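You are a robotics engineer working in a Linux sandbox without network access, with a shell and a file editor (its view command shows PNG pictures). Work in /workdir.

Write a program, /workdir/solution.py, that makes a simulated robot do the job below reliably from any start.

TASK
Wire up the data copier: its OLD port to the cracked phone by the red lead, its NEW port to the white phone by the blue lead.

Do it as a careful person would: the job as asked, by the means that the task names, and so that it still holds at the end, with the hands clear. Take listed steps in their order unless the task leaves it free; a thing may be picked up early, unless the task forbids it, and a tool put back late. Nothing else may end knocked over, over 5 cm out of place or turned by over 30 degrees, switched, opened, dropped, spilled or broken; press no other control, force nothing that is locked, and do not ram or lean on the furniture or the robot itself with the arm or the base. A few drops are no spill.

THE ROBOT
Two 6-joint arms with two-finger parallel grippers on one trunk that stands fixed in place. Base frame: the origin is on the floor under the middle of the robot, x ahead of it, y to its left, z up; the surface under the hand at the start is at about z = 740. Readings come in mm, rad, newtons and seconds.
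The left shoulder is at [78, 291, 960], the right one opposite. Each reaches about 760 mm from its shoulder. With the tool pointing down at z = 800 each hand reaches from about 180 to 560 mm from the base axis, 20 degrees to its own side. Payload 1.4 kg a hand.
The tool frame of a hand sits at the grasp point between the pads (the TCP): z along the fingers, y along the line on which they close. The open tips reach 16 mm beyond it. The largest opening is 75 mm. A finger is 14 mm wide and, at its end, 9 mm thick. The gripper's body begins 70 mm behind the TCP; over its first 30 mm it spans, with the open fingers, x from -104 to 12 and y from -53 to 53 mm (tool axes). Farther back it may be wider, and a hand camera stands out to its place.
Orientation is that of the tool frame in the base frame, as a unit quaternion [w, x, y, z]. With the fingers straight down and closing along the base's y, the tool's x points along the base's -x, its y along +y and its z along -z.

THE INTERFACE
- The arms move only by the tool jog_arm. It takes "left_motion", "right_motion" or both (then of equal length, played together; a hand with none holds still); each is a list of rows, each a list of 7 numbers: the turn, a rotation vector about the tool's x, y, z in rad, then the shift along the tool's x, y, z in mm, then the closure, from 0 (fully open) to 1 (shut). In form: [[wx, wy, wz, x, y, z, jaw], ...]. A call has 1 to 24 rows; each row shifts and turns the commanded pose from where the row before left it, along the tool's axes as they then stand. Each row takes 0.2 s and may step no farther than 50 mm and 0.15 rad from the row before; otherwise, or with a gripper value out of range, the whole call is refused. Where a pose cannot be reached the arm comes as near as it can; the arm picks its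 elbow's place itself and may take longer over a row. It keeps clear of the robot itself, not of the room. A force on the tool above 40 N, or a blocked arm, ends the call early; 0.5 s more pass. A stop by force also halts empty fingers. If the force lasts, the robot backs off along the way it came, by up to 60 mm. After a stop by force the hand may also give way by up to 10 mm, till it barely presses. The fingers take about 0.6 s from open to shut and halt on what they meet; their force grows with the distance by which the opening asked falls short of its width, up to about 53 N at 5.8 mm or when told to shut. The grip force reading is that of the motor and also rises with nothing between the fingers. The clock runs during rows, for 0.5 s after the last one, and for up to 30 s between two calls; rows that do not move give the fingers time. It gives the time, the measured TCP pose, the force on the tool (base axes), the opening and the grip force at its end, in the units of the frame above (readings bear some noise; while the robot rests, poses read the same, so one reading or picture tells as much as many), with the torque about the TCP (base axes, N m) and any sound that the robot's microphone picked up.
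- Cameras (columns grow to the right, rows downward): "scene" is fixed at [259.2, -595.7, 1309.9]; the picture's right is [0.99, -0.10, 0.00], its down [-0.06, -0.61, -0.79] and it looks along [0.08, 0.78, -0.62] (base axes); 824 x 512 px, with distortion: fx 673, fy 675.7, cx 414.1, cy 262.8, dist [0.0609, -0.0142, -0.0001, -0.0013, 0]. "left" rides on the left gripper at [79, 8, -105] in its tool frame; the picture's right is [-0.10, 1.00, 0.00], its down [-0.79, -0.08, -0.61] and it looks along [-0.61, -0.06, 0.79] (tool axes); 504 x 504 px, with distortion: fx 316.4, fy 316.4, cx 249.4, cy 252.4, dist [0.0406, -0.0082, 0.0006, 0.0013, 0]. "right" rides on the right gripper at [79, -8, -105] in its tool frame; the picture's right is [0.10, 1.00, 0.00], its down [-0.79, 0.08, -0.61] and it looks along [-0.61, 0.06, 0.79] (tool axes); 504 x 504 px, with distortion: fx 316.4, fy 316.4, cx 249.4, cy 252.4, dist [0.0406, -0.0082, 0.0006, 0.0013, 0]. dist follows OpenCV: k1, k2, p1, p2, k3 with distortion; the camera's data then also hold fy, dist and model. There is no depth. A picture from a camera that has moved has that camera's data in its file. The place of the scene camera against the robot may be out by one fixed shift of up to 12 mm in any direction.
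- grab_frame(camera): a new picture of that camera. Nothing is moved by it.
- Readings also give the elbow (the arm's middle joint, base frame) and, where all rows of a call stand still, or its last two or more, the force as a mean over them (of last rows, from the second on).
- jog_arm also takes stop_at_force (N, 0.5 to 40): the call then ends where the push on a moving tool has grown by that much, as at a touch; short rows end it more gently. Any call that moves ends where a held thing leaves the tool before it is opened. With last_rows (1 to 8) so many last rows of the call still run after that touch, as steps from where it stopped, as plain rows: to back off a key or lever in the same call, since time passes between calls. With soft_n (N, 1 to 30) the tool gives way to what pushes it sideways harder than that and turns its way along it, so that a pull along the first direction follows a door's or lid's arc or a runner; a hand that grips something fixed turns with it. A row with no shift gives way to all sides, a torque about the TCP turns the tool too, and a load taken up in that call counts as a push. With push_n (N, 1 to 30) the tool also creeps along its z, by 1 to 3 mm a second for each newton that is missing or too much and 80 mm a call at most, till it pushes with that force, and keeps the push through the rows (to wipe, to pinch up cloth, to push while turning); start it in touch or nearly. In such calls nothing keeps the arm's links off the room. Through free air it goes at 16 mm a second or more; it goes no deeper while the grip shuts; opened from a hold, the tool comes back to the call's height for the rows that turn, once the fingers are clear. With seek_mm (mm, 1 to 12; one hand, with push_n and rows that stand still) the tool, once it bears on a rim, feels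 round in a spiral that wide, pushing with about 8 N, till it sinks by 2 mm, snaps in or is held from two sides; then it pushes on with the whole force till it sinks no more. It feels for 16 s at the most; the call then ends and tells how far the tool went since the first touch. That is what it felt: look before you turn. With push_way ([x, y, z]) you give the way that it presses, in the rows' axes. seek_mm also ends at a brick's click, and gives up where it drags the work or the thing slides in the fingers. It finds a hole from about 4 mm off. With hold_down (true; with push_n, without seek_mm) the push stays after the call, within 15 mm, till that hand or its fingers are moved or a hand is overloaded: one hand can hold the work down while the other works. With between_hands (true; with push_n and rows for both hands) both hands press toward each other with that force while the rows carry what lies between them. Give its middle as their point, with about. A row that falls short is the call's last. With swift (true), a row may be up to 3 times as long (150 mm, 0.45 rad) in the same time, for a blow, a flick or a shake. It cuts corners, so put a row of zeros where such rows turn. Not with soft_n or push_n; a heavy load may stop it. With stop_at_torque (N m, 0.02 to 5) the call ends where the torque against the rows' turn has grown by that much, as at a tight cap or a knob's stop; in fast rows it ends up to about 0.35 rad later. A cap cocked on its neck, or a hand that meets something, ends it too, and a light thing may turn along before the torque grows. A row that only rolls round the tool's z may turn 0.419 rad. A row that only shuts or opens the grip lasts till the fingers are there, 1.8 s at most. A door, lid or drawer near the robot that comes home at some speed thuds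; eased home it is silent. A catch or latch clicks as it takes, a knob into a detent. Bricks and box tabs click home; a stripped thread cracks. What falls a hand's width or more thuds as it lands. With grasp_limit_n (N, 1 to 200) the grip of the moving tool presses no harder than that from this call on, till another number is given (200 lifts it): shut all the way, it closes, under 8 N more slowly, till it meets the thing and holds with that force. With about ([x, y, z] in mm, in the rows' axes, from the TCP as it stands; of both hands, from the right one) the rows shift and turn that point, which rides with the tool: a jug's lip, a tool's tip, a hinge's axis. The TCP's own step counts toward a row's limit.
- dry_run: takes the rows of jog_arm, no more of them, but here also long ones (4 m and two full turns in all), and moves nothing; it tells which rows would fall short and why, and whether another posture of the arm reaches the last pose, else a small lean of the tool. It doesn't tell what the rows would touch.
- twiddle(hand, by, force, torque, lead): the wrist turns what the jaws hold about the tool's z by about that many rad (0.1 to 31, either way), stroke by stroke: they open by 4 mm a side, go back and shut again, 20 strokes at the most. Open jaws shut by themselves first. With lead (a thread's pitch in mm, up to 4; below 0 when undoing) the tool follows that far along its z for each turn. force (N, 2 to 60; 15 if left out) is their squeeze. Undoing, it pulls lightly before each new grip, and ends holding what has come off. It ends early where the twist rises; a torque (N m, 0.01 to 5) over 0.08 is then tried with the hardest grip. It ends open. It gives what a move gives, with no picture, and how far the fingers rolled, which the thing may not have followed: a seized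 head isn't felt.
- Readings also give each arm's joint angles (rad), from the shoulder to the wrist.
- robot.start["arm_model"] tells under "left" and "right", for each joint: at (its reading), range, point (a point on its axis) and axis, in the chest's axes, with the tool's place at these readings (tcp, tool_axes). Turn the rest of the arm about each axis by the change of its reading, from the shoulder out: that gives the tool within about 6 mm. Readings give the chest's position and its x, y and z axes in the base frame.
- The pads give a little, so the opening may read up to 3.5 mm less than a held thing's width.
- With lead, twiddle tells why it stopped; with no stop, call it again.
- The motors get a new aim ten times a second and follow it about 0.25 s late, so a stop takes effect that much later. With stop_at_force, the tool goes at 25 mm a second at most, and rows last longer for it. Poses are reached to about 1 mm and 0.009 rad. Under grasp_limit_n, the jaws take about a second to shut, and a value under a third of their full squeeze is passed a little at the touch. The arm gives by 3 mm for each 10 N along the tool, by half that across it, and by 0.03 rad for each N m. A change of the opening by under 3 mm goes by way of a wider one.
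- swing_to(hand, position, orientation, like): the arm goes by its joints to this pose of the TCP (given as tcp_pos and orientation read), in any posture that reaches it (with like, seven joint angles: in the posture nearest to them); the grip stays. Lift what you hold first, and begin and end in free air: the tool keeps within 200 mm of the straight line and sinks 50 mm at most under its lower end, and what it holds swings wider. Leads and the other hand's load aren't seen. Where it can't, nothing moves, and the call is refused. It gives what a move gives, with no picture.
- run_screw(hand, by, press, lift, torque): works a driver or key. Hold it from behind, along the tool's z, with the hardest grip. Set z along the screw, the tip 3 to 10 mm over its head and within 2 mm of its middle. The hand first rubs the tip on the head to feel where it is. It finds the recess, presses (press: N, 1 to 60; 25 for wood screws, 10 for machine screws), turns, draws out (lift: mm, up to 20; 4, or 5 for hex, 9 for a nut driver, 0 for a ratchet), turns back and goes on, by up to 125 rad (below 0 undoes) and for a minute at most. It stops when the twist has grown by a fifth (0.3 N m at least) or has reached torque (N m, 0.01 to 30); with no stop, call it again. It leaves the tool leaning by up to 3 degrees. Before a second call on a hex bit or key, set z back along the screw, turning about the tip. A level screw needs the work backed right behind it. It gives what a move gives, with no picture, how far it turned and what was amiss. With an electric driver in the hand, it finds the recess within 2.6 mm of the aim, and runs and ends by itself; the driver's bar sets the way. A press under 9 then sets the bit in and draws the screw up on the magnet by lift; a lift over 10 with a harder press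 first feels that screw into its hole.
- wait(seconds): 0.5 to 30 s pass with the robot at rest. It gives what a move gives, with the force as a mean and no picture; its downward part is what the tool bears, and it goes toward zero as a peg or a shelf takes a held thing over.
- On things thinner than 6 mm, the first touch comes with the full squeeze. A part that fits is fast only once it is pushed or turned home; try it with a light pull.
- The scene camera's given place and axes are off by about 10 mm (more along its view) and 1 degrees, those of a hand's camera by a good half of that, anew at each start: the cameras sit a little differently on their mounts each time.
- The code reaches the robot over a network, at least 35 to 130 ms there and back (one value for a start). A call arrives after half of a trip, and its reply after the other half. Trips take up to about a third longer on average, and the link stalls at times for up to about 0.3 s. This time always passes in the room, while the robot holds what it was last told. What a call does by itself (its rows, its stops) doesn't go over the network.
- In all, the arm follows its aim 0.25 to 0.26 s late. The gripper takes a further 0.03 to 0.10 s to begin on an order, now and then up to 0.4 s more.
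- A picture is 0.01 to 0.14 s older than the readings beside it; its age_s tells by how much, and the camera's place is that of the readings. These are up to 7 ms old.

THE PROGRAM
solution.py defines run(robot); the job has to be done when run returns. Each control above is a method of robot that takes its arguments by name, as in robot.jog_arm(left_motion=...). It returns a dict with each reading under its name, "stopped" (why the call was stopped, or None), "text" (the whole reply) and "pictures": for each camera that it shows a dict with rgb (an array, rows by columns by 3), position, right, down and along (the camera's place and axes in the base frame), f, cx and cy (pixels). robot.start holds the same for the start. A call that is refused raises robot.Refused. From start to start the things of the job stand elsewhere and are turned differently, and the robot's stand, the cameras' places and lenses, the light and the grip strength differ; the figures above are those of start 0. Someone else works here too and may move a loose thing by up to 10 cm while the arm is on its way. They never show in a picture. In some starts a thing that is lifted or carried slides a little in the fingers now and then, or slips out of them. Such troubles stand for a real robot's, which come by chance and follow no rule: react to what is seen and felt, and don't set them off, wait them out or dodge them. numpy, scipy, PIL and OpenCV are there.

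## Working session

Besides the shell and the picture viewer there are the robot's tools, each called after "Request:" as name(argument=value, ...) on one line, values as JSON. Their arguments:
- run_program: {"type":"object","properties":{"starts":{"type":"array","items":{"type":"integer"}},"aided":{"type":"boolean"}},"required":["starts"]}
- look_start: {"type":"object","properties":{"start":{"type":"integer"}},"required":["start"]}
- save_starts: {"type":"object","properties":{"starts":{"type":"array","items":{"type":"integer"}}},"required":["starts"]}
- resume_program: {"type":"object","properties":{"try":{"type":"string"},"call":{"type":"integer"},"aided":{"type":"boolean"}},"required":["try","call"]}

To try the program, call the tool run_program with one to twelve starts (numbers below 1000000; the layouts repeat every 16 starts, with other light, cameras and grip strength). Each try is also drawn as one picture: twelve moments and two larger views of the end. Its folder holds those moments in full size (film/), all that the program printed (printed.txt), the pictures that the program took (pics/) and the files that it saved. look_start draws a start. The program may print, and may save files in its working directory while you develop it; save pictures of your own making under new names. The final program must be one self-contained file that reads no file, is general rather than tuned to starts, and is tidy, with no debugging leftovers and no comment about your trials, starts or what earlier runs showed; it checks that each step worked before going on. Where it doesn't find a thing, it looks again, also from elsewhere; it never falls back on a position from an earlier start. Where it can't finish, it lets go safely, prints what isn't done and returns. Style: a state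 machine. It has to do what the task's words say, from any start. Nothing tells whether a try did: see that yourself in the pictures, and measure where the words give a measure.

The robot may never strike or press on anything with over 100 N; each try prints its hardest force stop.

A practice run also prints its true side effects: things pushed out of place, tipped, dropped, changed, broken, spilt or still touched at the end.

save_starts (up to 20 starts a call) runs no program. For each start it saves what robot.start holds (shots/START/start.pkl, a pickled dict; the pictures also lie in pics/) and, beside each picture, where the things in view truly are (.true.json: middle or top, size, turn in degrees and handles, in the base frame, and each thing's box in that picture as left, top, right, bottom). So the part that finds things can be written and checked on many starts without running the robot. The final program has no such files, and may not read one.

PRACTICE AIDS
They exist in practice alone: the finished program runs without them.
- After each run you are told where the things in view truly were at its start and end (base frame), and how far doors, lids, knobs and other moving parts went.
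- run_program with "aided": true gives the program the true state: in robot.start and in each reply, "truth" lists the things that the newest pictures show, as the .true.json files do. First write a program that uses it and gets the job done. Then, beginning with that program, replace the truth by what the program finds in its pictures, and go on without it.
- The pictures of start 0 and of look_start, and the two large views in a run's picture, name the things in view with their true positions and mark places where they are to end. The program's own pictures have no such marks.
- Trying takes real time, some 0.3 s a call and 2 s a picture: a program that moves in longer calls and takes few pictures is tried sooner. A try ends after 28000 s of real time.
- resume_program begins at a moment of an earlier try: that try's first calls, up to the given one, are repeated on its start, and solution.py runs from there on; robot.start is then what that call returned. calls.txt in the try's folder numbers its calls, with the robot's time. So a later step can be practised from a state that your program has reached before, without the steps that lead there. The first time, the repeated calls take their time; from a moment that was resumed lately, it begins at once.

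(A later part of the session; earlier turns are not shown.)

```bash
cd /workdir && cat plan.py rig.py
```

```text
from sight import *
from functools import lru_cache
from itertools import chain, islice, product

TILTS = (28, 34, 40, 22, 46, 15, 8, 4, 0, -8, -15, -22)  # of the fingers toward the plug's tip, the best first
REST = {'left': np.array([0.1, 0.0, 1.8, 1.3, 1.57, 0.0]), 'right': np.array([-1.4, 0.0, 1.7, 1.3, 1.57, 0.0])}
# A finger's outline (x, z, thickness) as it meets things, which is bulkier than it looks.
FINGER_STEPS = [(7, -58, 25), (7, -12.5, 10), (7, 17, 9), (-7, 17, 9), (-7, 5.3, 10), (-31.3, 5.3, 10), (-31.3, -12.5, 16),
                (-49.5, -12.5, 16), (-49.5, -32, 25), (-104, -32, 25), (-104, -58, 25)]
APPROACH = ((-10, 0, 18), (-8, 0, 7), (-6, 0, 1), (-4, 0, 0))  # places of the tip before its port
OPEN = 36.0        # the opening with which the fingers come down round a plug
LEAD_SPAN = 370.0  # between the shoulders of a taut lead
Grip = namedtuple('Grip', 'side tool')  # which arm, and the tool's pose in the plug's frame


def leaning(position, yaw, tilt):
    """A tool pose with the fingers pointing down, leaning by tilt toward the direction yaw."""
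    return frame(position, rotation((0, 0, yaw)) @ rotation((0, -tilt, 0)) @ np.diag([-1.0, 1, -1]))


OVERVIEW = leaning((310, -190, 960), -72 * DEGREE, -6 * DEGREE)  # from here the right camera sees the plate's edge and the table


def raised(pose, height):
    return frame((0, 0, height)) @ pose


def laid_flat(pose, kind):
    """The pose in which a plug would lie on the table under this one."""
    return level(*pose[:2, 3], TABLE_Z + kind.height / 2, yaw_of(pose))


def grips(kind, turns=(0,)):
    """Ways to hold a plug by its sides with the fingertips level with its underside, the best first."""
    for turn, tilt, side in product(turns, TILTS, SIDES):
        sine, cosine = np.sin(tilt * DEGREE), np.cos(tilt * DEGREE)
        tool = leaning((-kind.grip - 16 * sine, 0, 17 * cosine + 7 * abs(sine) - kind.height / 2), 0, tilt * DEGREE)
        yield Grip(side, level(-kind.length / 2, 0, 0, turn * DEGREE) @ frame((kind.length / 2, 0, 0)) @ tool)


@lru_cache(maxsize=None)
def hand_balls(side, opening):
    """Balls (x, y, z, radius) in the tool frame that cover the fingers, and others for the rest of the hand."""
    def line(first, last, count, radius):
        return np.c_[np.linspace(first, last, count), np.full(count, radius)]
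    fingers = []
    for way, outer in product((1, -1), (0, 1)):
        corners = [(x, way * (opening / 2 + outer * thickness), z) for x, z, thickness in FINGER_STEPS]
        fingers += [line(a, b, 10, 0) for a, b in zip(corners, corners[1:])]
    body = [line((-90, y, z), (0, y, z), 7, 12) for y in (-45, 45) for z in (-75, -90)]
    body += [line((-44, 0, -100), (-44, 0, -175), 5, 34), line((0, 0, -122), (70, 0, -122), 7, 12)]
    camera = frame((86, 8.5 if side == 'left' else -8.5, -114.5), rotation((0, -38 * DEGREE, 0)))
    body += [line(*apply(camera, [(x, -11, z), (x, 11, z)]), 4, 1) for x, z in product((-11, 0, 11), repeat=2)]
    return np.vstack(fingers), np.vstack(body)


def obstacles(world, side, ignored=None):
    """Boxes (pose, lowest corner, highest corner) of which this arm must keep clear; the first two are the robot's."""
    other = SIDES[side == 'left']
    boxes = [(world.poses['plate'], (-170, -430, -900), (163, 425, -101)), (world.poses['plate'], (-60, -360, -101), (115, 360, 60)),
             (world.tool(other, REST[other]), (-120, -80, -300), (115, 80, 35))]
    if 'copier' in world.poses:
        boxes += [(world.poses['copier'], (0, -65, 0), (89, 65, 60)), (world.poses['copier'], (-600, 430, 0), (600, 600, 900))]
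    for name in DEVICES[1:]:
        if name in world.poses:
            boxes += [(world.poses[name], (0, -38, 0), (156, 38, 40.7)), (world.poses[name], (66, -46, 0), (105, 46, 38))]
    return boxes + [(world.poses[name], (-50, -9, -5), (0, 9, 5)) for name in world.seated if name != ignored]


def clearance(boxes, balls):
    gaps = []
    for pose, low, high in boxes:
        local = apply(inverse(pose), balls[:, :3])
        beyond = np.maximum(low - local, local - high)
        gaps.append((np.linalg.norm(beyond.clip(0), axis=1) + beyond.max(1).clip(max=0) - balls[:, 3]).min())
    return min(gaps)


def placed(tool, balls):
    return np.c_[apply(tool, balls[:, :3]), balls[:, 3]]


def hand_clearance(boxes, side, tool, opening):
    """The least gap between the hand and the boxes or the table; the fingertips may touch the table."""
    fingers, body = (placed(tool, balls) for balls in hand_balls(side, round(opening)))
    above = min((body[:, 2] - body[:, 3]).min() - TABLE_Z - 8, fingers[:, 2].min() - TABLE_Z + 8)
    return min(above, clearance(boxes, np.vstack([fingers, body])))


def arm_clearance(world, boxes, side, joints):
    """The least gap between forearm or wrist and the boxes, and between the hand and the robot itself.

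    The robot guards its own body by the joints' readings, so the hand must be clear of the plate by these too.
    """
    guard = clearance(boxes[:2], placed(world.chains[side].pose(joints), hand_balls(side, 75)[1])) - 3
    tool, links, _ = world.chains[side].walk(joints + world.joint_errors[side])
    own = np.linalg.norm(np.linspace(links[1], links[2], 8) - apply(tool, (86, 0, -114)), axis=1).min() - 65
    middles = apply(world.stand(side), np.vstack([np.linspace(links[2], links[3], 6), links[4]]))
    return min(guard, own, clearance(boxes, np.c_[middles, np.full(len(middles), 45)]))


def reachable(world, side, tools, opening, ignored=None, gap=1.0, spare=0.1):
    """Whether the arm can take all these tool poses, clear of everything and with some joint travel to spare.

    A nearly straight elbow counts as lack of travel, since the arm can then neither reach on nor measure well.
    """
    boxes, (low, high) = obstacles(world, side, ignored), world.chains[side].limits.T
    if any(hand_clearance(boxes, side, tool, opening) < gap for tool in tools):
        return False
    for tool in tools:
        joints, miss = world.joints_for(side, tool)
        if miss > 0.5 or min((joints - low).min(), (high - joints).min(), (joints[2] - 0.2) / 3) < spare:
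            return False
        if arm_clearance(world, boxes, side, joints) < min(gap, 6):
            return False
    return True


def can_grasp(world, name, pose, grip, gap=4.0):
    """Whether a plug at this pose can be taken, or let go, with this grip."""
    tool = pose @ grip.tool
    return reachable(world, grip.side, [tool, raised(tool, 25), raised(tool, 55)], OPEN, name, gap)


def port_pose(world, name, grip, place, lean=(0, 0, 0)):
    """The tool pose that brings the tip to this place against the port's mouth, turned about the tip by lean."""
    return world.port(name) @ frame(place, rotation(lean)) @ frame((-PLUGS[name].kind.shell_length, 0, 0)) @ grip.tool


def can_insert(world, name, grip, gap=0.0, spare=0.1):
    """Whether a plug held with this grip can be pushed home and let go."""
    home, way = world.port(name) @ grip.tool, [port_pose(world, name, grip, place) for place in APPROACH]
    return reachable(world, grip.side, [home, *way, raised(home, 40)], 28, name, gap, spare)


def direct_grips(world, name):
    """The grips with which this plug can be pushed home: first those with room to spare, then the tight ones."""
    ranked = []
    for grip in grips(PLUGS[name].kind):
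        if can_insert(world, name, grip, -1.0):
            faults = [not can_insert(world, name, grip, gap, spare) for gap, spare in ((1, 0.1), (2.5, 0.1), (-1, 0.2))]
            ranked.append((sum(faults), grip))
    least = min((faults for faults, _ in ranked), default=0)
    return [grip for faults, grip in sorted(ranked, key=lambda entry: entry[0]) if faults <= least + 1]


def table_places(world, name):
    """Free places on the table in front of the devices, those in line with this plug's port first."""
    others = [apply(world.poses[other], (-25, 0, 0))[:2] for other in PLUGS if other != name and other in world.poses]
    places = [laid_flat(world.port(name) @ level(x, y, 0, turn * DEGREE), PLUGS[name].kind)
              for turn, x, y in product((0, -25, 25, -45), (-60, -95, -130, -165), range(-160, 200, 40))]
    places.sort(key=lambda place: np.linalg.norm(offset(world.port(name), place) * (1, 1, 0, 0, 0, 120)))
    return [place for place in places if all(np.linalg.norm(apply(place, (-15, 0, 0))[:2] - other) > 60 for other in others)]


def handy_places(world, name):
    """The places on the table from which the plug can be taken straight to its port."""
    direct = direct_grips(world, name)
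    for place in table_places(world, name):
        shifted = [place @ frame(step) for step in ((-10, 8, 0), (-10, -8, 0), (10, 0, 0))]
        if any(all(can_grasp(world, name, pose, grip) for pose in shifted) for grip in direct):
            yield place


def choose_grip(world, name, pose, faults):
    """A grip for the plug at this pose: one that serves for its port, or else one that can move it.

    Grips come last that are among the faults, the list of those with which something has gone wrong.
    """
    def blame(grip):
        return sum(grip.side == fault.side and np.allclose(grip.tool, fault.tool) for fault in faults)
    for grip in sorted(direct_grips(world, name), key=blame):
        if can_grasp(world, name, pose, grip):
            return grip
    places = None
    for grip in sorted(grips(PLUGS[name].kind, (0, 180, -25, 25, 155, 205, -45, 45)), key=blame):
        if can_grasp(world, name, pose, grip):
            places = list(islice(handy_places(world, name), 16)) if places is None else places
            if any(can_grasp(world, name, place, grip, 6) for place in places):
                return grip
    return None


def tow_pose(world, grip, stranded, position):
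    """A tool pose to which to carry one end of a lead so that the other, now at position, is drawn into the open."""
    copier, kind = world.poses['copier'], PLUGS[stranded].kind
    for drawn, turn in product(range(60, 220, 30), (90, 80, 100, -90, -80, -100, 70, 110)):
        along = level(*position[:2], TABLE_Z + kind.height / 2, yaw_of(copier) + turn * DEGREE)
        arrives, end = along @ level(drawn, 0, 0, np.pi), apply(along, (drawn + LEAD_SPAN, 0, 70))
        if not -195 < apply(inverse(copier), arrives[:3, 3])[0] < -55 or apply(inverse(copier), end)[0] > -40:
            continue
        short = along @ level(drawn - 50, 0, 0, np.pi)
        if not all(any(can_grasp(world, stranded, pose, way) for way in grips(kind, (0, 180))) for pose in (short, arrives)):
            continue
        for swing in (45, 20, 70, 0, 90):
            tool = level(*end, yaw_of(copier) + np.sign(turn) * swing * DEGREE) @ grip.tool
            if reachable(world, grip.side, [tool], 20, gap=10):
                return tool
    return None


def view_poses(world, point, distance, sides):
    """Arms and tool poses, one for each heading, that show a point on the table above the fingers."""
    ahead = yaw_of(world.poses['copier']) if 'copier' in world.poses else np.arctan2(point[1], point[0])
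    for side, turn in product(sides, (0, -40, 40, -75, 75)):
        in_tool = apply(world.poses[side, 'mount'], (0, -0.3 * distance, distance))
        for tilt in (15, 28, 0, 40, -12):
            tool = leaning(point, ahead + turn * DEGREE, tilt * DEGREE) @ frame(-in_tool)
            if reachable(world, side, [tool], 75, gap=15):
                yield side, tool
                break


def route(world, side, goal, opening):
    """Joint waypoints by which the arm gets to the goal's joints, over whatever stands in the way."""
    boxes, (low, high) = obstacles(world, side), world.chains[side].limits.T

    def gap(joints):
        tool = world.tool(side, joints)
        gaps = [hand_clearance(boxes, side, tool, opening), arm_clearance(world, boxes, side, joints)]
        if world.held and side == world.side:
            gaps.append(clearance(boxes, np.c_[apply(tool @ world.poses[world.held], [(0, 0, 0), (6, 0, 0)]), (8, 6)]))
        return min(gaps)

    def over(joints, height, out):
        tool = world.tool(side, joints)
        lifted = frame((out, 0, max(0, height - tool[2, 3]))) @ tool
        return np.clip(world.joints_for(side, lifted)[0], low + 0.03, high - 0.03)

    def margin(way):
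        stops = [start] + way
        line = np.vstack([np.linspace(a, b, 12) for a, b in zip(stops, stops[1:])])
        gone = np.abs(line - start).max(1), np.abs(line - goal).max(1)
        wanted = np.minimum(10, np.minimum(gap(start) - 2 + 25 * gone[0], gap(goal) - 2 + 25 * gone[1]))
        return min(gap(joints) - least for joints, least in zip(line, wanted))

    start, tried = world.joints[side], []
    for height, out in product(TABLE_Z + np.array([62, 90, 130, 180, 240]), (0, 35, 80)):
        way = [over(start, TABLE_Z + 62, 0), over(start, height, out), over(goal, height, out), over(goal, TABLE_Z + 62, 0), goal]
        tried.append((margin(way), way))
        if tried[-1][0] >= 0:
            break
    trace.route = len(tried), round(max(m for m, _ in tried), 1)
    best, way = max(tried, key=lambda option: option[0])
    return way if best > -8 else None
from plan import *

STIFFNESS = np.array([80, 80, 80, 11, 11, 11]) * 1000.0  # of the joints, N mm for each rad


class Setback(Exception):
    """A step did not work as it should."""


class Hand:
    """One arm. Its moves are given as true poses and sent as rows along straight lines of its joints."""

    def __init__(self, robot, world, side):
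        self.robot, self.world, self.side, self.chain = robot, world, side, world.chains[side]
        self.command, self.lag = world.joints[side], np.zeros(6)
        self.jaw, self.heard = 0.0, ''

    @property
    def joints(self):
        return self.world.joints[self.side]

    @property
    def width(self):
        return self.world.openings[self.side]

    def play(self, way, pace):
        """Sends the command through these joints, by pace mm a row at most; gives the reason if it was stopped."""
        poses = [self.chain.pose(self.command)]
        for first, last in zip([self.command] + way, way):
            line = [self.chain.pose(joints) for joints in np.linspace(first, last, 9)]
            steps = np.array([offset(a, b) for a, b in zip(line, line[1:])])
            rows = 8 * max(np.linalg.norm(steps[:, :3], axis=1).max() / pace, np.linalg.norm(steps[:, 3:], axis=1).max() / 0.13)
            poses += [self.chain.pose(joints) for joints in np.linspace(first, last, int(rows) + 2)[1:]]
        rows = [[*map(float, np.roll(offset(a, b), 3)), self.jaw] for a, b in zip(poses, poses[1:])]
        self.command = way[-1]
        for first in range(0, len(rows), 24):
            reply = self.robot.jog_arm(**{self.side + '_motion': rows[first:first + 24]})
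            self.world.follow(self.side, reply)
            self.heard += str(reply.get('heard', ''))
            if reply['stopped']:
                self.command, self.lag = self.joints, np.zeros(6)
                return reply['stopped']
            if 'out of reach' in reply['text']:
                self.command = self.joints + self.lag
                return 'out of reach' if first + 24 < len(rows) else None
        return None

    def set_opening(self, opening):
        self.jaw = float(1 - opening / 75)
        self.play([self.command] * 2, 10)

    def travel(self, goal, pace=35):
        """Goes to these joints through free air."""
        way = route(self.world, self.side, goal, max(self.width, 75 * (1 - self.jaw)))
        if way is None:
            raise Setback('there is no clear way')
        self.lag = np.zeros(6)
        stopped = self.play(way, pace)
        trace('travel', self.side, trace.route, 'err', deg(offset(self.world.tool(self.side, goal), self.world.tool(self.side))))
        if stopped:
            raise Setback('the arm was stopped on its way')
        if np.linalg.norm(offset(self.chain.pose(goal), self.chain.pose(self.joints)) * (1, 1, 1, 200, 200, 200)) > 14:
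            self.command = self.joints

    def go(self, tool, pace=35):
        self.travel(self.world.joints_for(self.side, tool)[0], pace)

    def command_for(self, tool, force=(0, 0, 0), point=(0, 0, 0)):
        """The command under which the soft joints hold the tool at this pose while a point of it pushes."""
        joints = self.world.joints_for(self.side, tool)[0]
        slopes = self.chain.jacobian(joints + self.world.joint_errors[self.side])[1]
        force = tool[:3, :3].T @ force
        low, high = self.chain.limits.T
        return np.clip(joints + self.lag + slopes.T @ np.r_[force, np.cross(point, force)] / STIFFNESS, low, high)

    def steer(self, tool, pace=8):
        """Makes a short move in free air, and learns by how much the joints trail their command."""
        stopped = self.play([self.command_for(tool)], pace)
        self.lag = np.clip(self.command - self.joints, -0.08, 0.08)
        return stopped
```

```bash
cd /workdir && cat sight.py world.py
```

```text
from world import *

LYING = spread((5, 5, 0.7), (5, 3, 12))
IN_PORT = spread((3, 0.5, 0.5), 1.5)
IN_HAND = spread(1.5, 0.5)
SLID = spread((6, 1.5, 6), (0.7, 12, 0.7))


def on_height(picture, camera, pixels, z):
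    """Where the rays through these pixels meet a level plane."""
    ways = picture.rays(pixels) @ camera[:3, :3].T
    return camera[:3, 3] + ways * ((z - camera[2, 3]) / np.minimum(ways[:, 2], -1e-3))[:, None]


def silhouette(picture, pose, solids):
    """A mask of the pixels that these solids cover, at this pose in the camera's frame."""
    mask = np.zeros(picture.size[::-1], np.uint8)
    for solid in solids:
        corners = apply(pose, solid.vertices)
        if corners[:, 2].min() > 5:
            cv2.fillConvexPoly(mask, cv2.convexHull((picture.project(corners) * 8).round().astype(np.int32)), 1, shift=3)
    return mask > 0


def copier_guesses(picture, camera):
    """Poses of the copier that would explain its red OLD and blue NEW label side by side, the best first."""
    cell, found = 4.0, []
    grid = np.stack([*np.mgrid[-120:121, -120:121] * cell, np.full((241, 241), 60.0)], axis=-1)
    for yaw in np.arange(36) * np.pi / 18:
        table = level(450, -80, TABLE_Z, yaw)
        seen = apply(inverse(camera) @ table, grid.reshape(-1, 3))
        pixels = np.where(seen[:, 2:] > 50, picture.project(seen), -9).reshape(241, 241, 2).astype(np.float32)
        red, blue = (cv2.blur(cv2.remap(picture.masks[colour].astype(np.float32), pixels, None, cv2.INTER_LINEAR), (13, 7))
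                     for colour in (RED, BLUE))
        pairs = np.roll(red, -8, axis=1) * np.roll(blue, 8, axis=1)
        best = np.unravel_index(pairs.argmax(), pairs.shape)
        found.append((pairs[best], table @ frame((grid[best][0] - 16.5, grid[best][1], 0))))
    guesses = []
    for score, pose in sorted(found, key=lambda guess: -guess[0]):
        if score > 0.04 and all(np.linalg.norm(offset(pose, other) * (1, 1, 0, 0, 0, 50)) > 35 for other in guesses):
            guesses.append(pose)
    return guesses[:3]


def best_guess(world, picture, name, poses, sigma, search=0, reaches=(6, 4, 3, 2, 2)):
    """Fits a thing from each of these poses; gives the best score and the world that goes with it."""
    best = 0.0, world
    for pose in poses:
        twin = world.copy()
        twin.place(name, pose, sigma)
        weight, share = twin.fit(picture, [name], search, reaches)
        best = max(best, (share * weight / (weight + 3), twin), key=lambda tried: tried[0])
    return best


def sight_hand(world, picture):
    """Finds how the camera truly sits on its hand from the outline of the fingers; tells whether that worked."""
    mount, tried = (world.side, 'mount'), []
    for depth in (0, 7, -7, 14, -14, 21, -21):
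        twin = world.copy()
        twin.poses[mount] = world.poses[mount] @ frame((0, 0, depth))
        tried.append((twin.fit(picture, ['hand'], 55, (10, 6, 4, 3, 2, 2))[1], twin))
    share, twin = max(tried, key=lambda guess: guess[0])
    trace('hand', world.side, share, deg(offset(world.poses[mount], twin.poses[mount])))
    if share > 0.7:
        world.adopt(twin)
    return share > 0.7


def sight_devices(world, picture):
    """Finds the devices that are not yet known: the copier by its labels, the phones in the row beside it."""
    if 'copier' not in world.poses:
        guesses = copier_guesses(picture, world.camera())
        score, twin = best_guess(world, picture, 'copier', guesses, spread((30, 30, 0.01), (0.01, 0.01, 6)), 10, (8, 6, 4, 3, 2, 2))
        trace('copier', score)
        if score < 0.55:
            return
        world.adopt(twin)
    for way in (1, -1):
        row = [world.poses['copier'] @ frame((0, way * y, 0)) for y in range(135, 300, 50)]
        known = [name for name in DEVICES[1:] if name in world.poses]
        if any(way * offset(world.poses['copier'], world.poses[name])[1] > 0 for name in known):
            continue
        tried = {name: best_guess(world, picture, name, row, spread((15, 25, 0.01), (0.01, 0.01, 2)), 25, (4, 3, 2, 2))
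                 for name in DEVICES[1:]}
        name = max(tried, key=lambda name: tried[name][0])
        trace(name, [round(t[0], 2) for t in tried.values()], name in tried[name][1].poses and deg(offset(tried[name][1].poses['copier'], tried[name][1].poses[name])))
        if name not in known and tried[name][0] > max(0.6, min(score for score, _ in tried.values()) + 0.1):
            world.adopt(tried[name][1])


def sight_plate(world, picture):
    """Measures where the edge of the arms' plate runs against the devices."""
    twin = world.copy()
    weight, share = twin.fit(picture, ['plate'], 35, (10, 5, 3, 2))
    trace('plate', weight, share, (inverse(world.poses['plate']) @ world.poses['copier'])[:2, 3], (inverse(twin.poses['plate']) @ twin.poses['copier'])[:2, 3])
    if weight > 5 and share > 0.6:
        world.adopt(twin)


def register(world, picture):
    """Finds the camera's true pose from the devices; tells whether that worked.

    If the readings mislead, they are trusted less and less, and the pose at the last picture is tried as well.
    """
    play = world.side, 'play'
    for name in DEVICES:
        world.loosen(name, spread((0.15, 0.15, 0), (0, 0, 0.05)))
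    points = world.outline(picture, DEVICES, 8.0)
    if points['weight'].sum() < 10:
        return False
    slopes = world.slopes(picture, points)
    guesses = [(surprise, world.tool()) for surprise in (0, 4, 10)]
    if world.last_tool is not None and np.linalg.norm(offset(world.last_tool, world.tool())) < 25:
        guesses.insert(2, (3, world.last_tool))
    best = 0.5, None
    for surprise, tool in guesses:
        twin = world.copy()
        twin.poses[play] = world.poses[play] @ inverse(world.tool()) @ tool
        twin.loosen(play, surprise * PLAY)
        doubt = np.sqrt(np.percentile(np.sum(slopes @ twin.doubt * slopes, axis=1), 80))
        search = np.clip(2.5 * doubt, 6, 90)
        weight, share = twin.fit(picture, DEVICES, search, (12, 8, 5, 3, 2, 2) if search > 20 else (5, 3, 2, 2))
        trace.fit = round(search), round(weight), round(share, 2)
        if surprise: trace('  surprise', surprise, trace.fit, best[0])
        best = max(best, (share - 0.2 * bool(surprise), twin), key=lambda tried: tried[0])
        if best[0] > 0.65:
            break
    if best[1]:
        world.adopt(best[1])
        world.last_tool = world.tool()
    if not best[1]: trace('not registered', trace.fit)
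    return bool(best[1])


def plug_patches(world, picture, colour):
    """The mask of a lead's colour, and the middles of those patches that are too thick for its cord."""
    camera, mask = world.camera(), picture.masks[colour].copy()
    printed = [solid for solid in SOLIDS['copier'] if solid.finish in (RED, BLUE, IGNORE)]
    mask &= ~silhouette(picture, inverse(camera) @ world.poses['copier'], printed)
    for name in world.seated:
        mask &= ~silhouette(picture, inverse(camera) @ world.poses[name], SOLIDS[name])
    depth = (on_height(picture, camera, np.c_[columns, rows], TABLE_Z + 5) - camera[:3, 3]) @ camera[:3, 2]
    radius = cv2.distanceTransform(mask.astype(np.uint8), cv2.DIST_L2, 5)[rows, columns] * depth / picture.focal[0]
    thick = np.zeros(mask.shape, np.uint8)
    thick[rows, columns] = (radius > 4.0) & (depth < 480)
    middles = cv2.connectedComponentsWithStats(cv2.dilate(thick, np.ones((3, 3), np.uint8)))[3]
    return mask, middles[1:]


def lying_guesses(world, picture, name, mask, pixel):
    """The two poses on the table in which the plug best explains the patch at this pixel."""
    kind, camera, solids = PLUGS[name].kind, world.camera(), SOLIDS[name]
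    middle, scored = on_height(picture, camera, pixel, TABLE_Z + kind.height / 2)[0], []
    for yaw in np.arange(24) * np.pi / 12:
        pose = level(*middle, yaw) @ frame((kind.length / 2, 0, 0))
        body, shell, tail = (silhouette(picture, inverse(camera) @ pose, part) for part in (solids[:1], solids[1:2], solids[2:]))
        cover = [np.count_nonzero(mask & part) / (np.count_nonzero(part) + 3) for part in (body, tail & ~body, shell & ~body)]
        scored.append((cover[0] + 0.3 * cover[1] - 0.2 * cover[2], pose))
    return [pose for score, pose in sorted(scored, key=lambda guess: -guess[0])[:2] if score > 0.6]


def in_view(world, picture, name):
    """Whether the whole plug lies within the picture."""
    corners = apply(inverse(world.camera()) @ world.pose(name), np.vstack([solid.vertices for solid in SOLIDS[name][:3]]))
    pixels = picture.project(corners)
    return corners[:, 2].min() > 20 and pixels.min() > 4 and (pixels < picture.size - 5).all()


def sight_lying(world, picture, colour):
    """Finds the plugs of a lead that lie on the table; gives the names of those that were seen well."""
    loose = [name for name, plug in PLUGS.items() if plug.colour == colour and name not in (world.held, *world.seated)]
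    bare = world.copy()
    for name in loose:
        bare.poses.pop(name, None)
    mask, patches = plug_patches(bare, picture, colour)
    found = {}
    for pixel in patches:
        tried = [(*best_guess(bare, picture, name, lying_guesses(bare, picture, name, mask, pixel), LYING), name) for name in loose]
        score, twin, name = max(tried, key=lambda guess: guess[0])
        if score > 0.3: trace(' patch', pixel.round(), [(n, round(s, 2)) for s, _, n in tried])
        if score > found.get(name, (0.66,))[0] and in_view(twin, picture, name):
            found[name] = score, twin.poses[name]
    for name, (_, pose) in found.items():
        world.place(name, pose, LYING)
        trace.plug(world, name)
    return set(found)


def sight_near(world, picture, name, pose, sigma, search=0):
    """Fits a plug that should be near this pose; tells whether it is there."""
    score, twin = best_guess(world, picture, name, [pose], sigma, search, (4, 3, 2, 2))
    trace.score = round(score, 2)
    if score > 0.62:
        world.adopt(twin)
    return score > 0.62


def sight_held(world, picture, hold):
    """Fits the held plug where it sat in the fingers, or nearby if it has plainly slid; tells whether it is seen."""
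    score, twin = best_guess(world, picture, world.held, [hold], IN_HAND, 0, (4, 3, 2, 2))
    if score < 0.8:
        other, slid = best_guess(world, picture, world.held, [hold], SLID, 15, (4, 3, 2, 2))
        if other > max(0.75, score + 0.15):
            score, twin = other, slid
    trace.score = round(score, 2)
    if score > 0.62:
        world.adopt(twin)
    return score > 0.62
from vis import *
from models import *
from arm import *
import copy
from collections import namedtuple

Plug = namedtuple('Plug', 'kind colour device port partner')
PLUGS = {
    'wide red plug': Plug(WIDE, RED, 'copier', (0, 32, 38.8), 'small red plug'),
    'small red plug': Plug(SMALL, RED, 'cracked phone', (0, 0, 33.7), 'wide red plug'),
    'wide blue plug': Plug(WIDE, BLUE, 'copier', (0, -32, 38.8), 'small blue plug'),
    'small blue plug': Plug(SMALL, BLUE, 'white phone', (0, 0, 33.7), 'wide blue plug'),
}
DEVICES = ('copier', 'cracked phone', 'white phone')
SIDES = ('left', 'right')
SOLIDS = {'plate': plate_solids(), 'copier': copier_solids(),
          'cracked phone': phone_solids(BLACK), 'white phone': phone_solids(WHITE),
          **{name: plug_solids(plug.kind, plug.colour) for name, plug in PLUGS.items()}}
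ARM_PARTS = [(side, part) for side in SIDES for part in ('joints', 'base', 'play', 'mount')]
BLOCKS = {name: np.arange(6 * i, 6 * i + 6) for i, name in enumerate([*ARM_PARTS, *SOLIDS])}


def spread(mm, degrees):
    """Standard deviations of a pose, from one or three numbers each for shift and turn."""
    return np.r_[np.broadcast_to(mm, 3), np.broadcast_to(degrees, 3) * DEGREE]


PLAY = spread(1.2, 0.25)


def carry_over(pose):
    """Turns a small step of a frame into the step of another that sits at pose within it."""
    back = inverse(pose)
    matrix = np.kron(np.eye(2), back[:3, :3])
    matrix[:3, 3:] = np.cross(back[:3, 3], back[:3, :3].T).T
    return matrix


def told_pose(reply, side):
    w, x, y, z = reply[side + '_orientation']
    return frame(reply[side + '_tcp_pos'], Rot.from_quat([x, y, z, w]).as_matrix())


class World:
    """One Kalman filter over the arms' errors, the cameras' mounts and the poses of the things.

    The pose of the held plug is kept in the frame of the tool at work, all others in the base frame.
    """

    def __init__(self, start):
        self.chains = {side: Chain(start, side) for side in SIDES}
        self.side, self.held, self.seated, self.last_tool = 'right', None, set(), None
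        self.poses, self.joints, self.joint_errors, self.openings = {}, {}, {}, {}
        self.doubt = np.eye(6 * len(BLOCKS))
        self.place('plate', frame(start['chest position']), spread(2, 0.1))
        for side, chain in self.chains.items():
            self.joints[side], self.joint_errors[side] = chain.zero, np.zeros(6)
            self.forget((side, 'joints'), np.full(6, 2.5 * DEGREE))
            self.place((side, 'base'), frame(chain.points[0]), spread(8, 1.5))
            self.place((side, 'play'), np.eye(4), PLAY)
            mount = inverse(told_pose(start, side)) @ Picture(start['pictures'][side]).told
            self.place((side, 'mount'), mount, spread((5, 5, 9), 0.6))
            self.follow(side, start)

    def copy(self):
        """A twin on which a guess can be tried."""
        twin = copy.copy(self)
        twin.poses, twin.joint_errors, twin.doubt = dict(self.poses), dict(self.joint_errors), self.doubt.copy()
        return twin

    def adopt(self, twin):
        vars(self).update(vars(twin))

    def forget(self, name, sigma):
        self.doubt[BLOCKS[name]] = self.doubt[:, BLOCKS[name]] = 0
        self.loosen(name, sigma)

    def loosen(self, name, sigma):
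        self.doubt[BLOCKS[name], BLOCKS[name]] += sigma ** 2

    def place(self, name, pose, sigma):
        self.poses[name] = pose
        self.forget(name, sigma)

    def follow(self, side, reply):
        """Takes in an arm's readings; the farther it went, the less its last play tells."""
        joints = np.array(reply[side + '_joint angles'])[self.chains[side].live]
        kept, play = 0.9 * np.exp(-np.abs(joints - self.joints[side]).max() / 0.3), (side, 'play')
        self.joints[side], self.openings[side] = joints, reply[side + '_width']
        self.poses[play] = nudge(np.eye(4), kept * offset(np.eye(4), self.poses[play]))
        self.doubt[BLOCKS[play]] *= kept
        self.doubt[:, BLOCKS[play]] *= kept
        self.loosen(play, PLAY * np.sqrt(1 - kept ** 2))

    def stand(self, side):
        """How the arm truly stands against its model."""
        return self.poses[side, 'base'] @ frame(-self.chains[side].points[0])

    def tool(self, side=None, joints=None):
        """The true pose of a tool, by default of the one at work and as it now stands."""
        side = side or self.side
        joints = self.joints[side] if joints is None else joints
        return self.stand(side) @ self.chains[side].pose(joints + self.joint_errors[side]) @ self.poses[side, 'play']

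    def camera(self):
        return self.tool() @ self.poses[self.side, 'mount']

    def pose(self, name):
        return self.tool() @ self.poses[name] if name == self.held else self.poses[name]

    def port(self, name):
        """The pose of this plug when it is home."""
        return self.poses[PLUGS[name].device] @ frame(PLUGS[name].port)

    def joints_for(self, side, tool):
        """The joint readings at which the tool truly has this pose, and how far they miss it."""
        chain, target = self.chains[side], inverse(self.stand(side)) @ tool @ inverse(self.poses[side, 'play'])
        joints, miss = chain.solve(target, chain.facing(target[:3, 3]))
        return joints - self.joint_errors[side], miss

    def scene(self):
        """The names of the known things, and their solids and poses."""
        names = [name for name in SOLIDS if name in self.poses]
        things = [(SOLIDS[name], self.pose(name)) for name in names]
        return names + ['hand'], things + [(hand_solids(self.openings[self.side]), self.tool())]

    def outline(self, picture, wanted, spacing):
        names, things = self.scene()
        indices = [names.index(name) for name in wanted if name in names]
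        points = outline_points(picture, self.camera(), things, indices, spacing)
        points['name'] = np.array(names)[points['thing']]
        return points

    def slopes(self, picture, points):
        """How each outline point moves along its normal with each number of the filter."""
        side, tool, to_camera = self.side, self.tool(), inverse(self.camera())
        by_tool = np.zeros((6, len(self.doubt)))
        by_tool[:, BLOCKS[side, 'joints']] = self.chains[side].jacobian(self.joints[side] + self.joint_errors[side])[1]
        by_tool[:, BLOCKS[side, 'base']] = carry_over(inverse(self.poses[side, 'base']) @ tool)
        by_tool[:, BLOCKS[side, 'play']] = np.eye(6)
        by_arm = carry_over(self.poses[side, 'mount']) @ by_tool
        slopes = np.zeros((len(points['name']), len(self.doubt)))
        for name in sorted(set(points['name'])):
            mine = np.flatnonzero(points['name'] == name)
            pose = to_camera @ (tool if name == 'hand' else self.pose(name))
            seen = apply(pose, points['local'][mine])
            slope = edge_slopes(picture, seen, points['normal'][mine])
            by_camera = -np.c_[slope, np.cross(seen, slope)]
            if name not in ('hand', self.held):
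                slopes[mine] = by_camera @ by_arm
            slopes[np.ix_(mine, BLOCKS[side, 'mount'])] = by_camera
            if name != 'hand':
                slope = slope @ pose[:3, :3]
                slopes[np.ix_(mine, BLOCKS[name])] = np.c_[slope, np.cross(points['local'][mine], slope)]
        return slopes

    def shift(self, step):
        for side in SIDES:
            self.joint_errors[side] = self.joint_errors[side] + step[BLOCKS[side, 'joints']]
        for name in self.poses:
            self.poses[name] = nudge(self.poses[name], step[BLOCKS[name]])

    def fit(self, picture, wanted, search=0, reaches=(5, 3, 2, 2)):
        """Fits the outlines of the wanted things to the picture; gives their weight and the share that fits.

        With search, the outline is first shifted as a whole by up to that many pixels. A plug is
        fitted alone, with the camera held still, and its blurred rim may be wider or narrower all round.
        """
        alone = wanted[0] in PLUGS
        free = BLOCKS[wanted[0]] if alone else np.arange(BLOCKS[DEVICES[-1]][-1] + 1)
        prior = np.eye(len(free) + 1) * (4 if alone else 1e6)
        prior[:-1, :-1] = np.linalg.inv(self.doubt[np.ix_(free, free)])
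        gone, whole = np.zeros(len(prior)), np.zeros(len(self.doubt))
        for reach in ([None] if search else []) + list(reaches):
            points = self.outline(picture, wanted, (2.0 if alone else 3.0) if reach else 5.0)
            if len(points['name']) < 8:
                return 0.0, 0.0
            if reach:
                errors, sure = find_edges(picture, points, reach)
            else:
                errors, sure, reach = points['normal'] @ best_shift(picture, points, search), 1.0, 10
            slopes, step = np.c_[self.slopes(picture, points)[:, free], np.ones(len(errors))], np.zeros(len(gone))
            for turn in range(5):
                outlier = ((errors - slopes @ step) / (0.3 * reach)) ** 2 if turn else 0
                weights = points['weight'] * sure / (1 + outlier) / (0.5 * reach) ** 2
                knowledge = prior + slopes.T @ (slopes * weights[:, None])
                step = np.linalg.solve(knowledge, slopes.T @ (weights * errors) - prior @ gone)
            gone[:-1] += step[:-1]
            whole[free] = step[:-1]
            self.shift(whole)
        self.doubt[np.ix_(free, free)] = np.linalg.inv(knowledge)[:-1, :-1]
        fits = (np.abs(errors - slopes @ step) < 1.0) & (sure > 0.3)
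        trace.last = points, errors - slopes @ step, sure
        return float(points['weight'].sum()), float(np.average(fits, weights=points['weight']))
```

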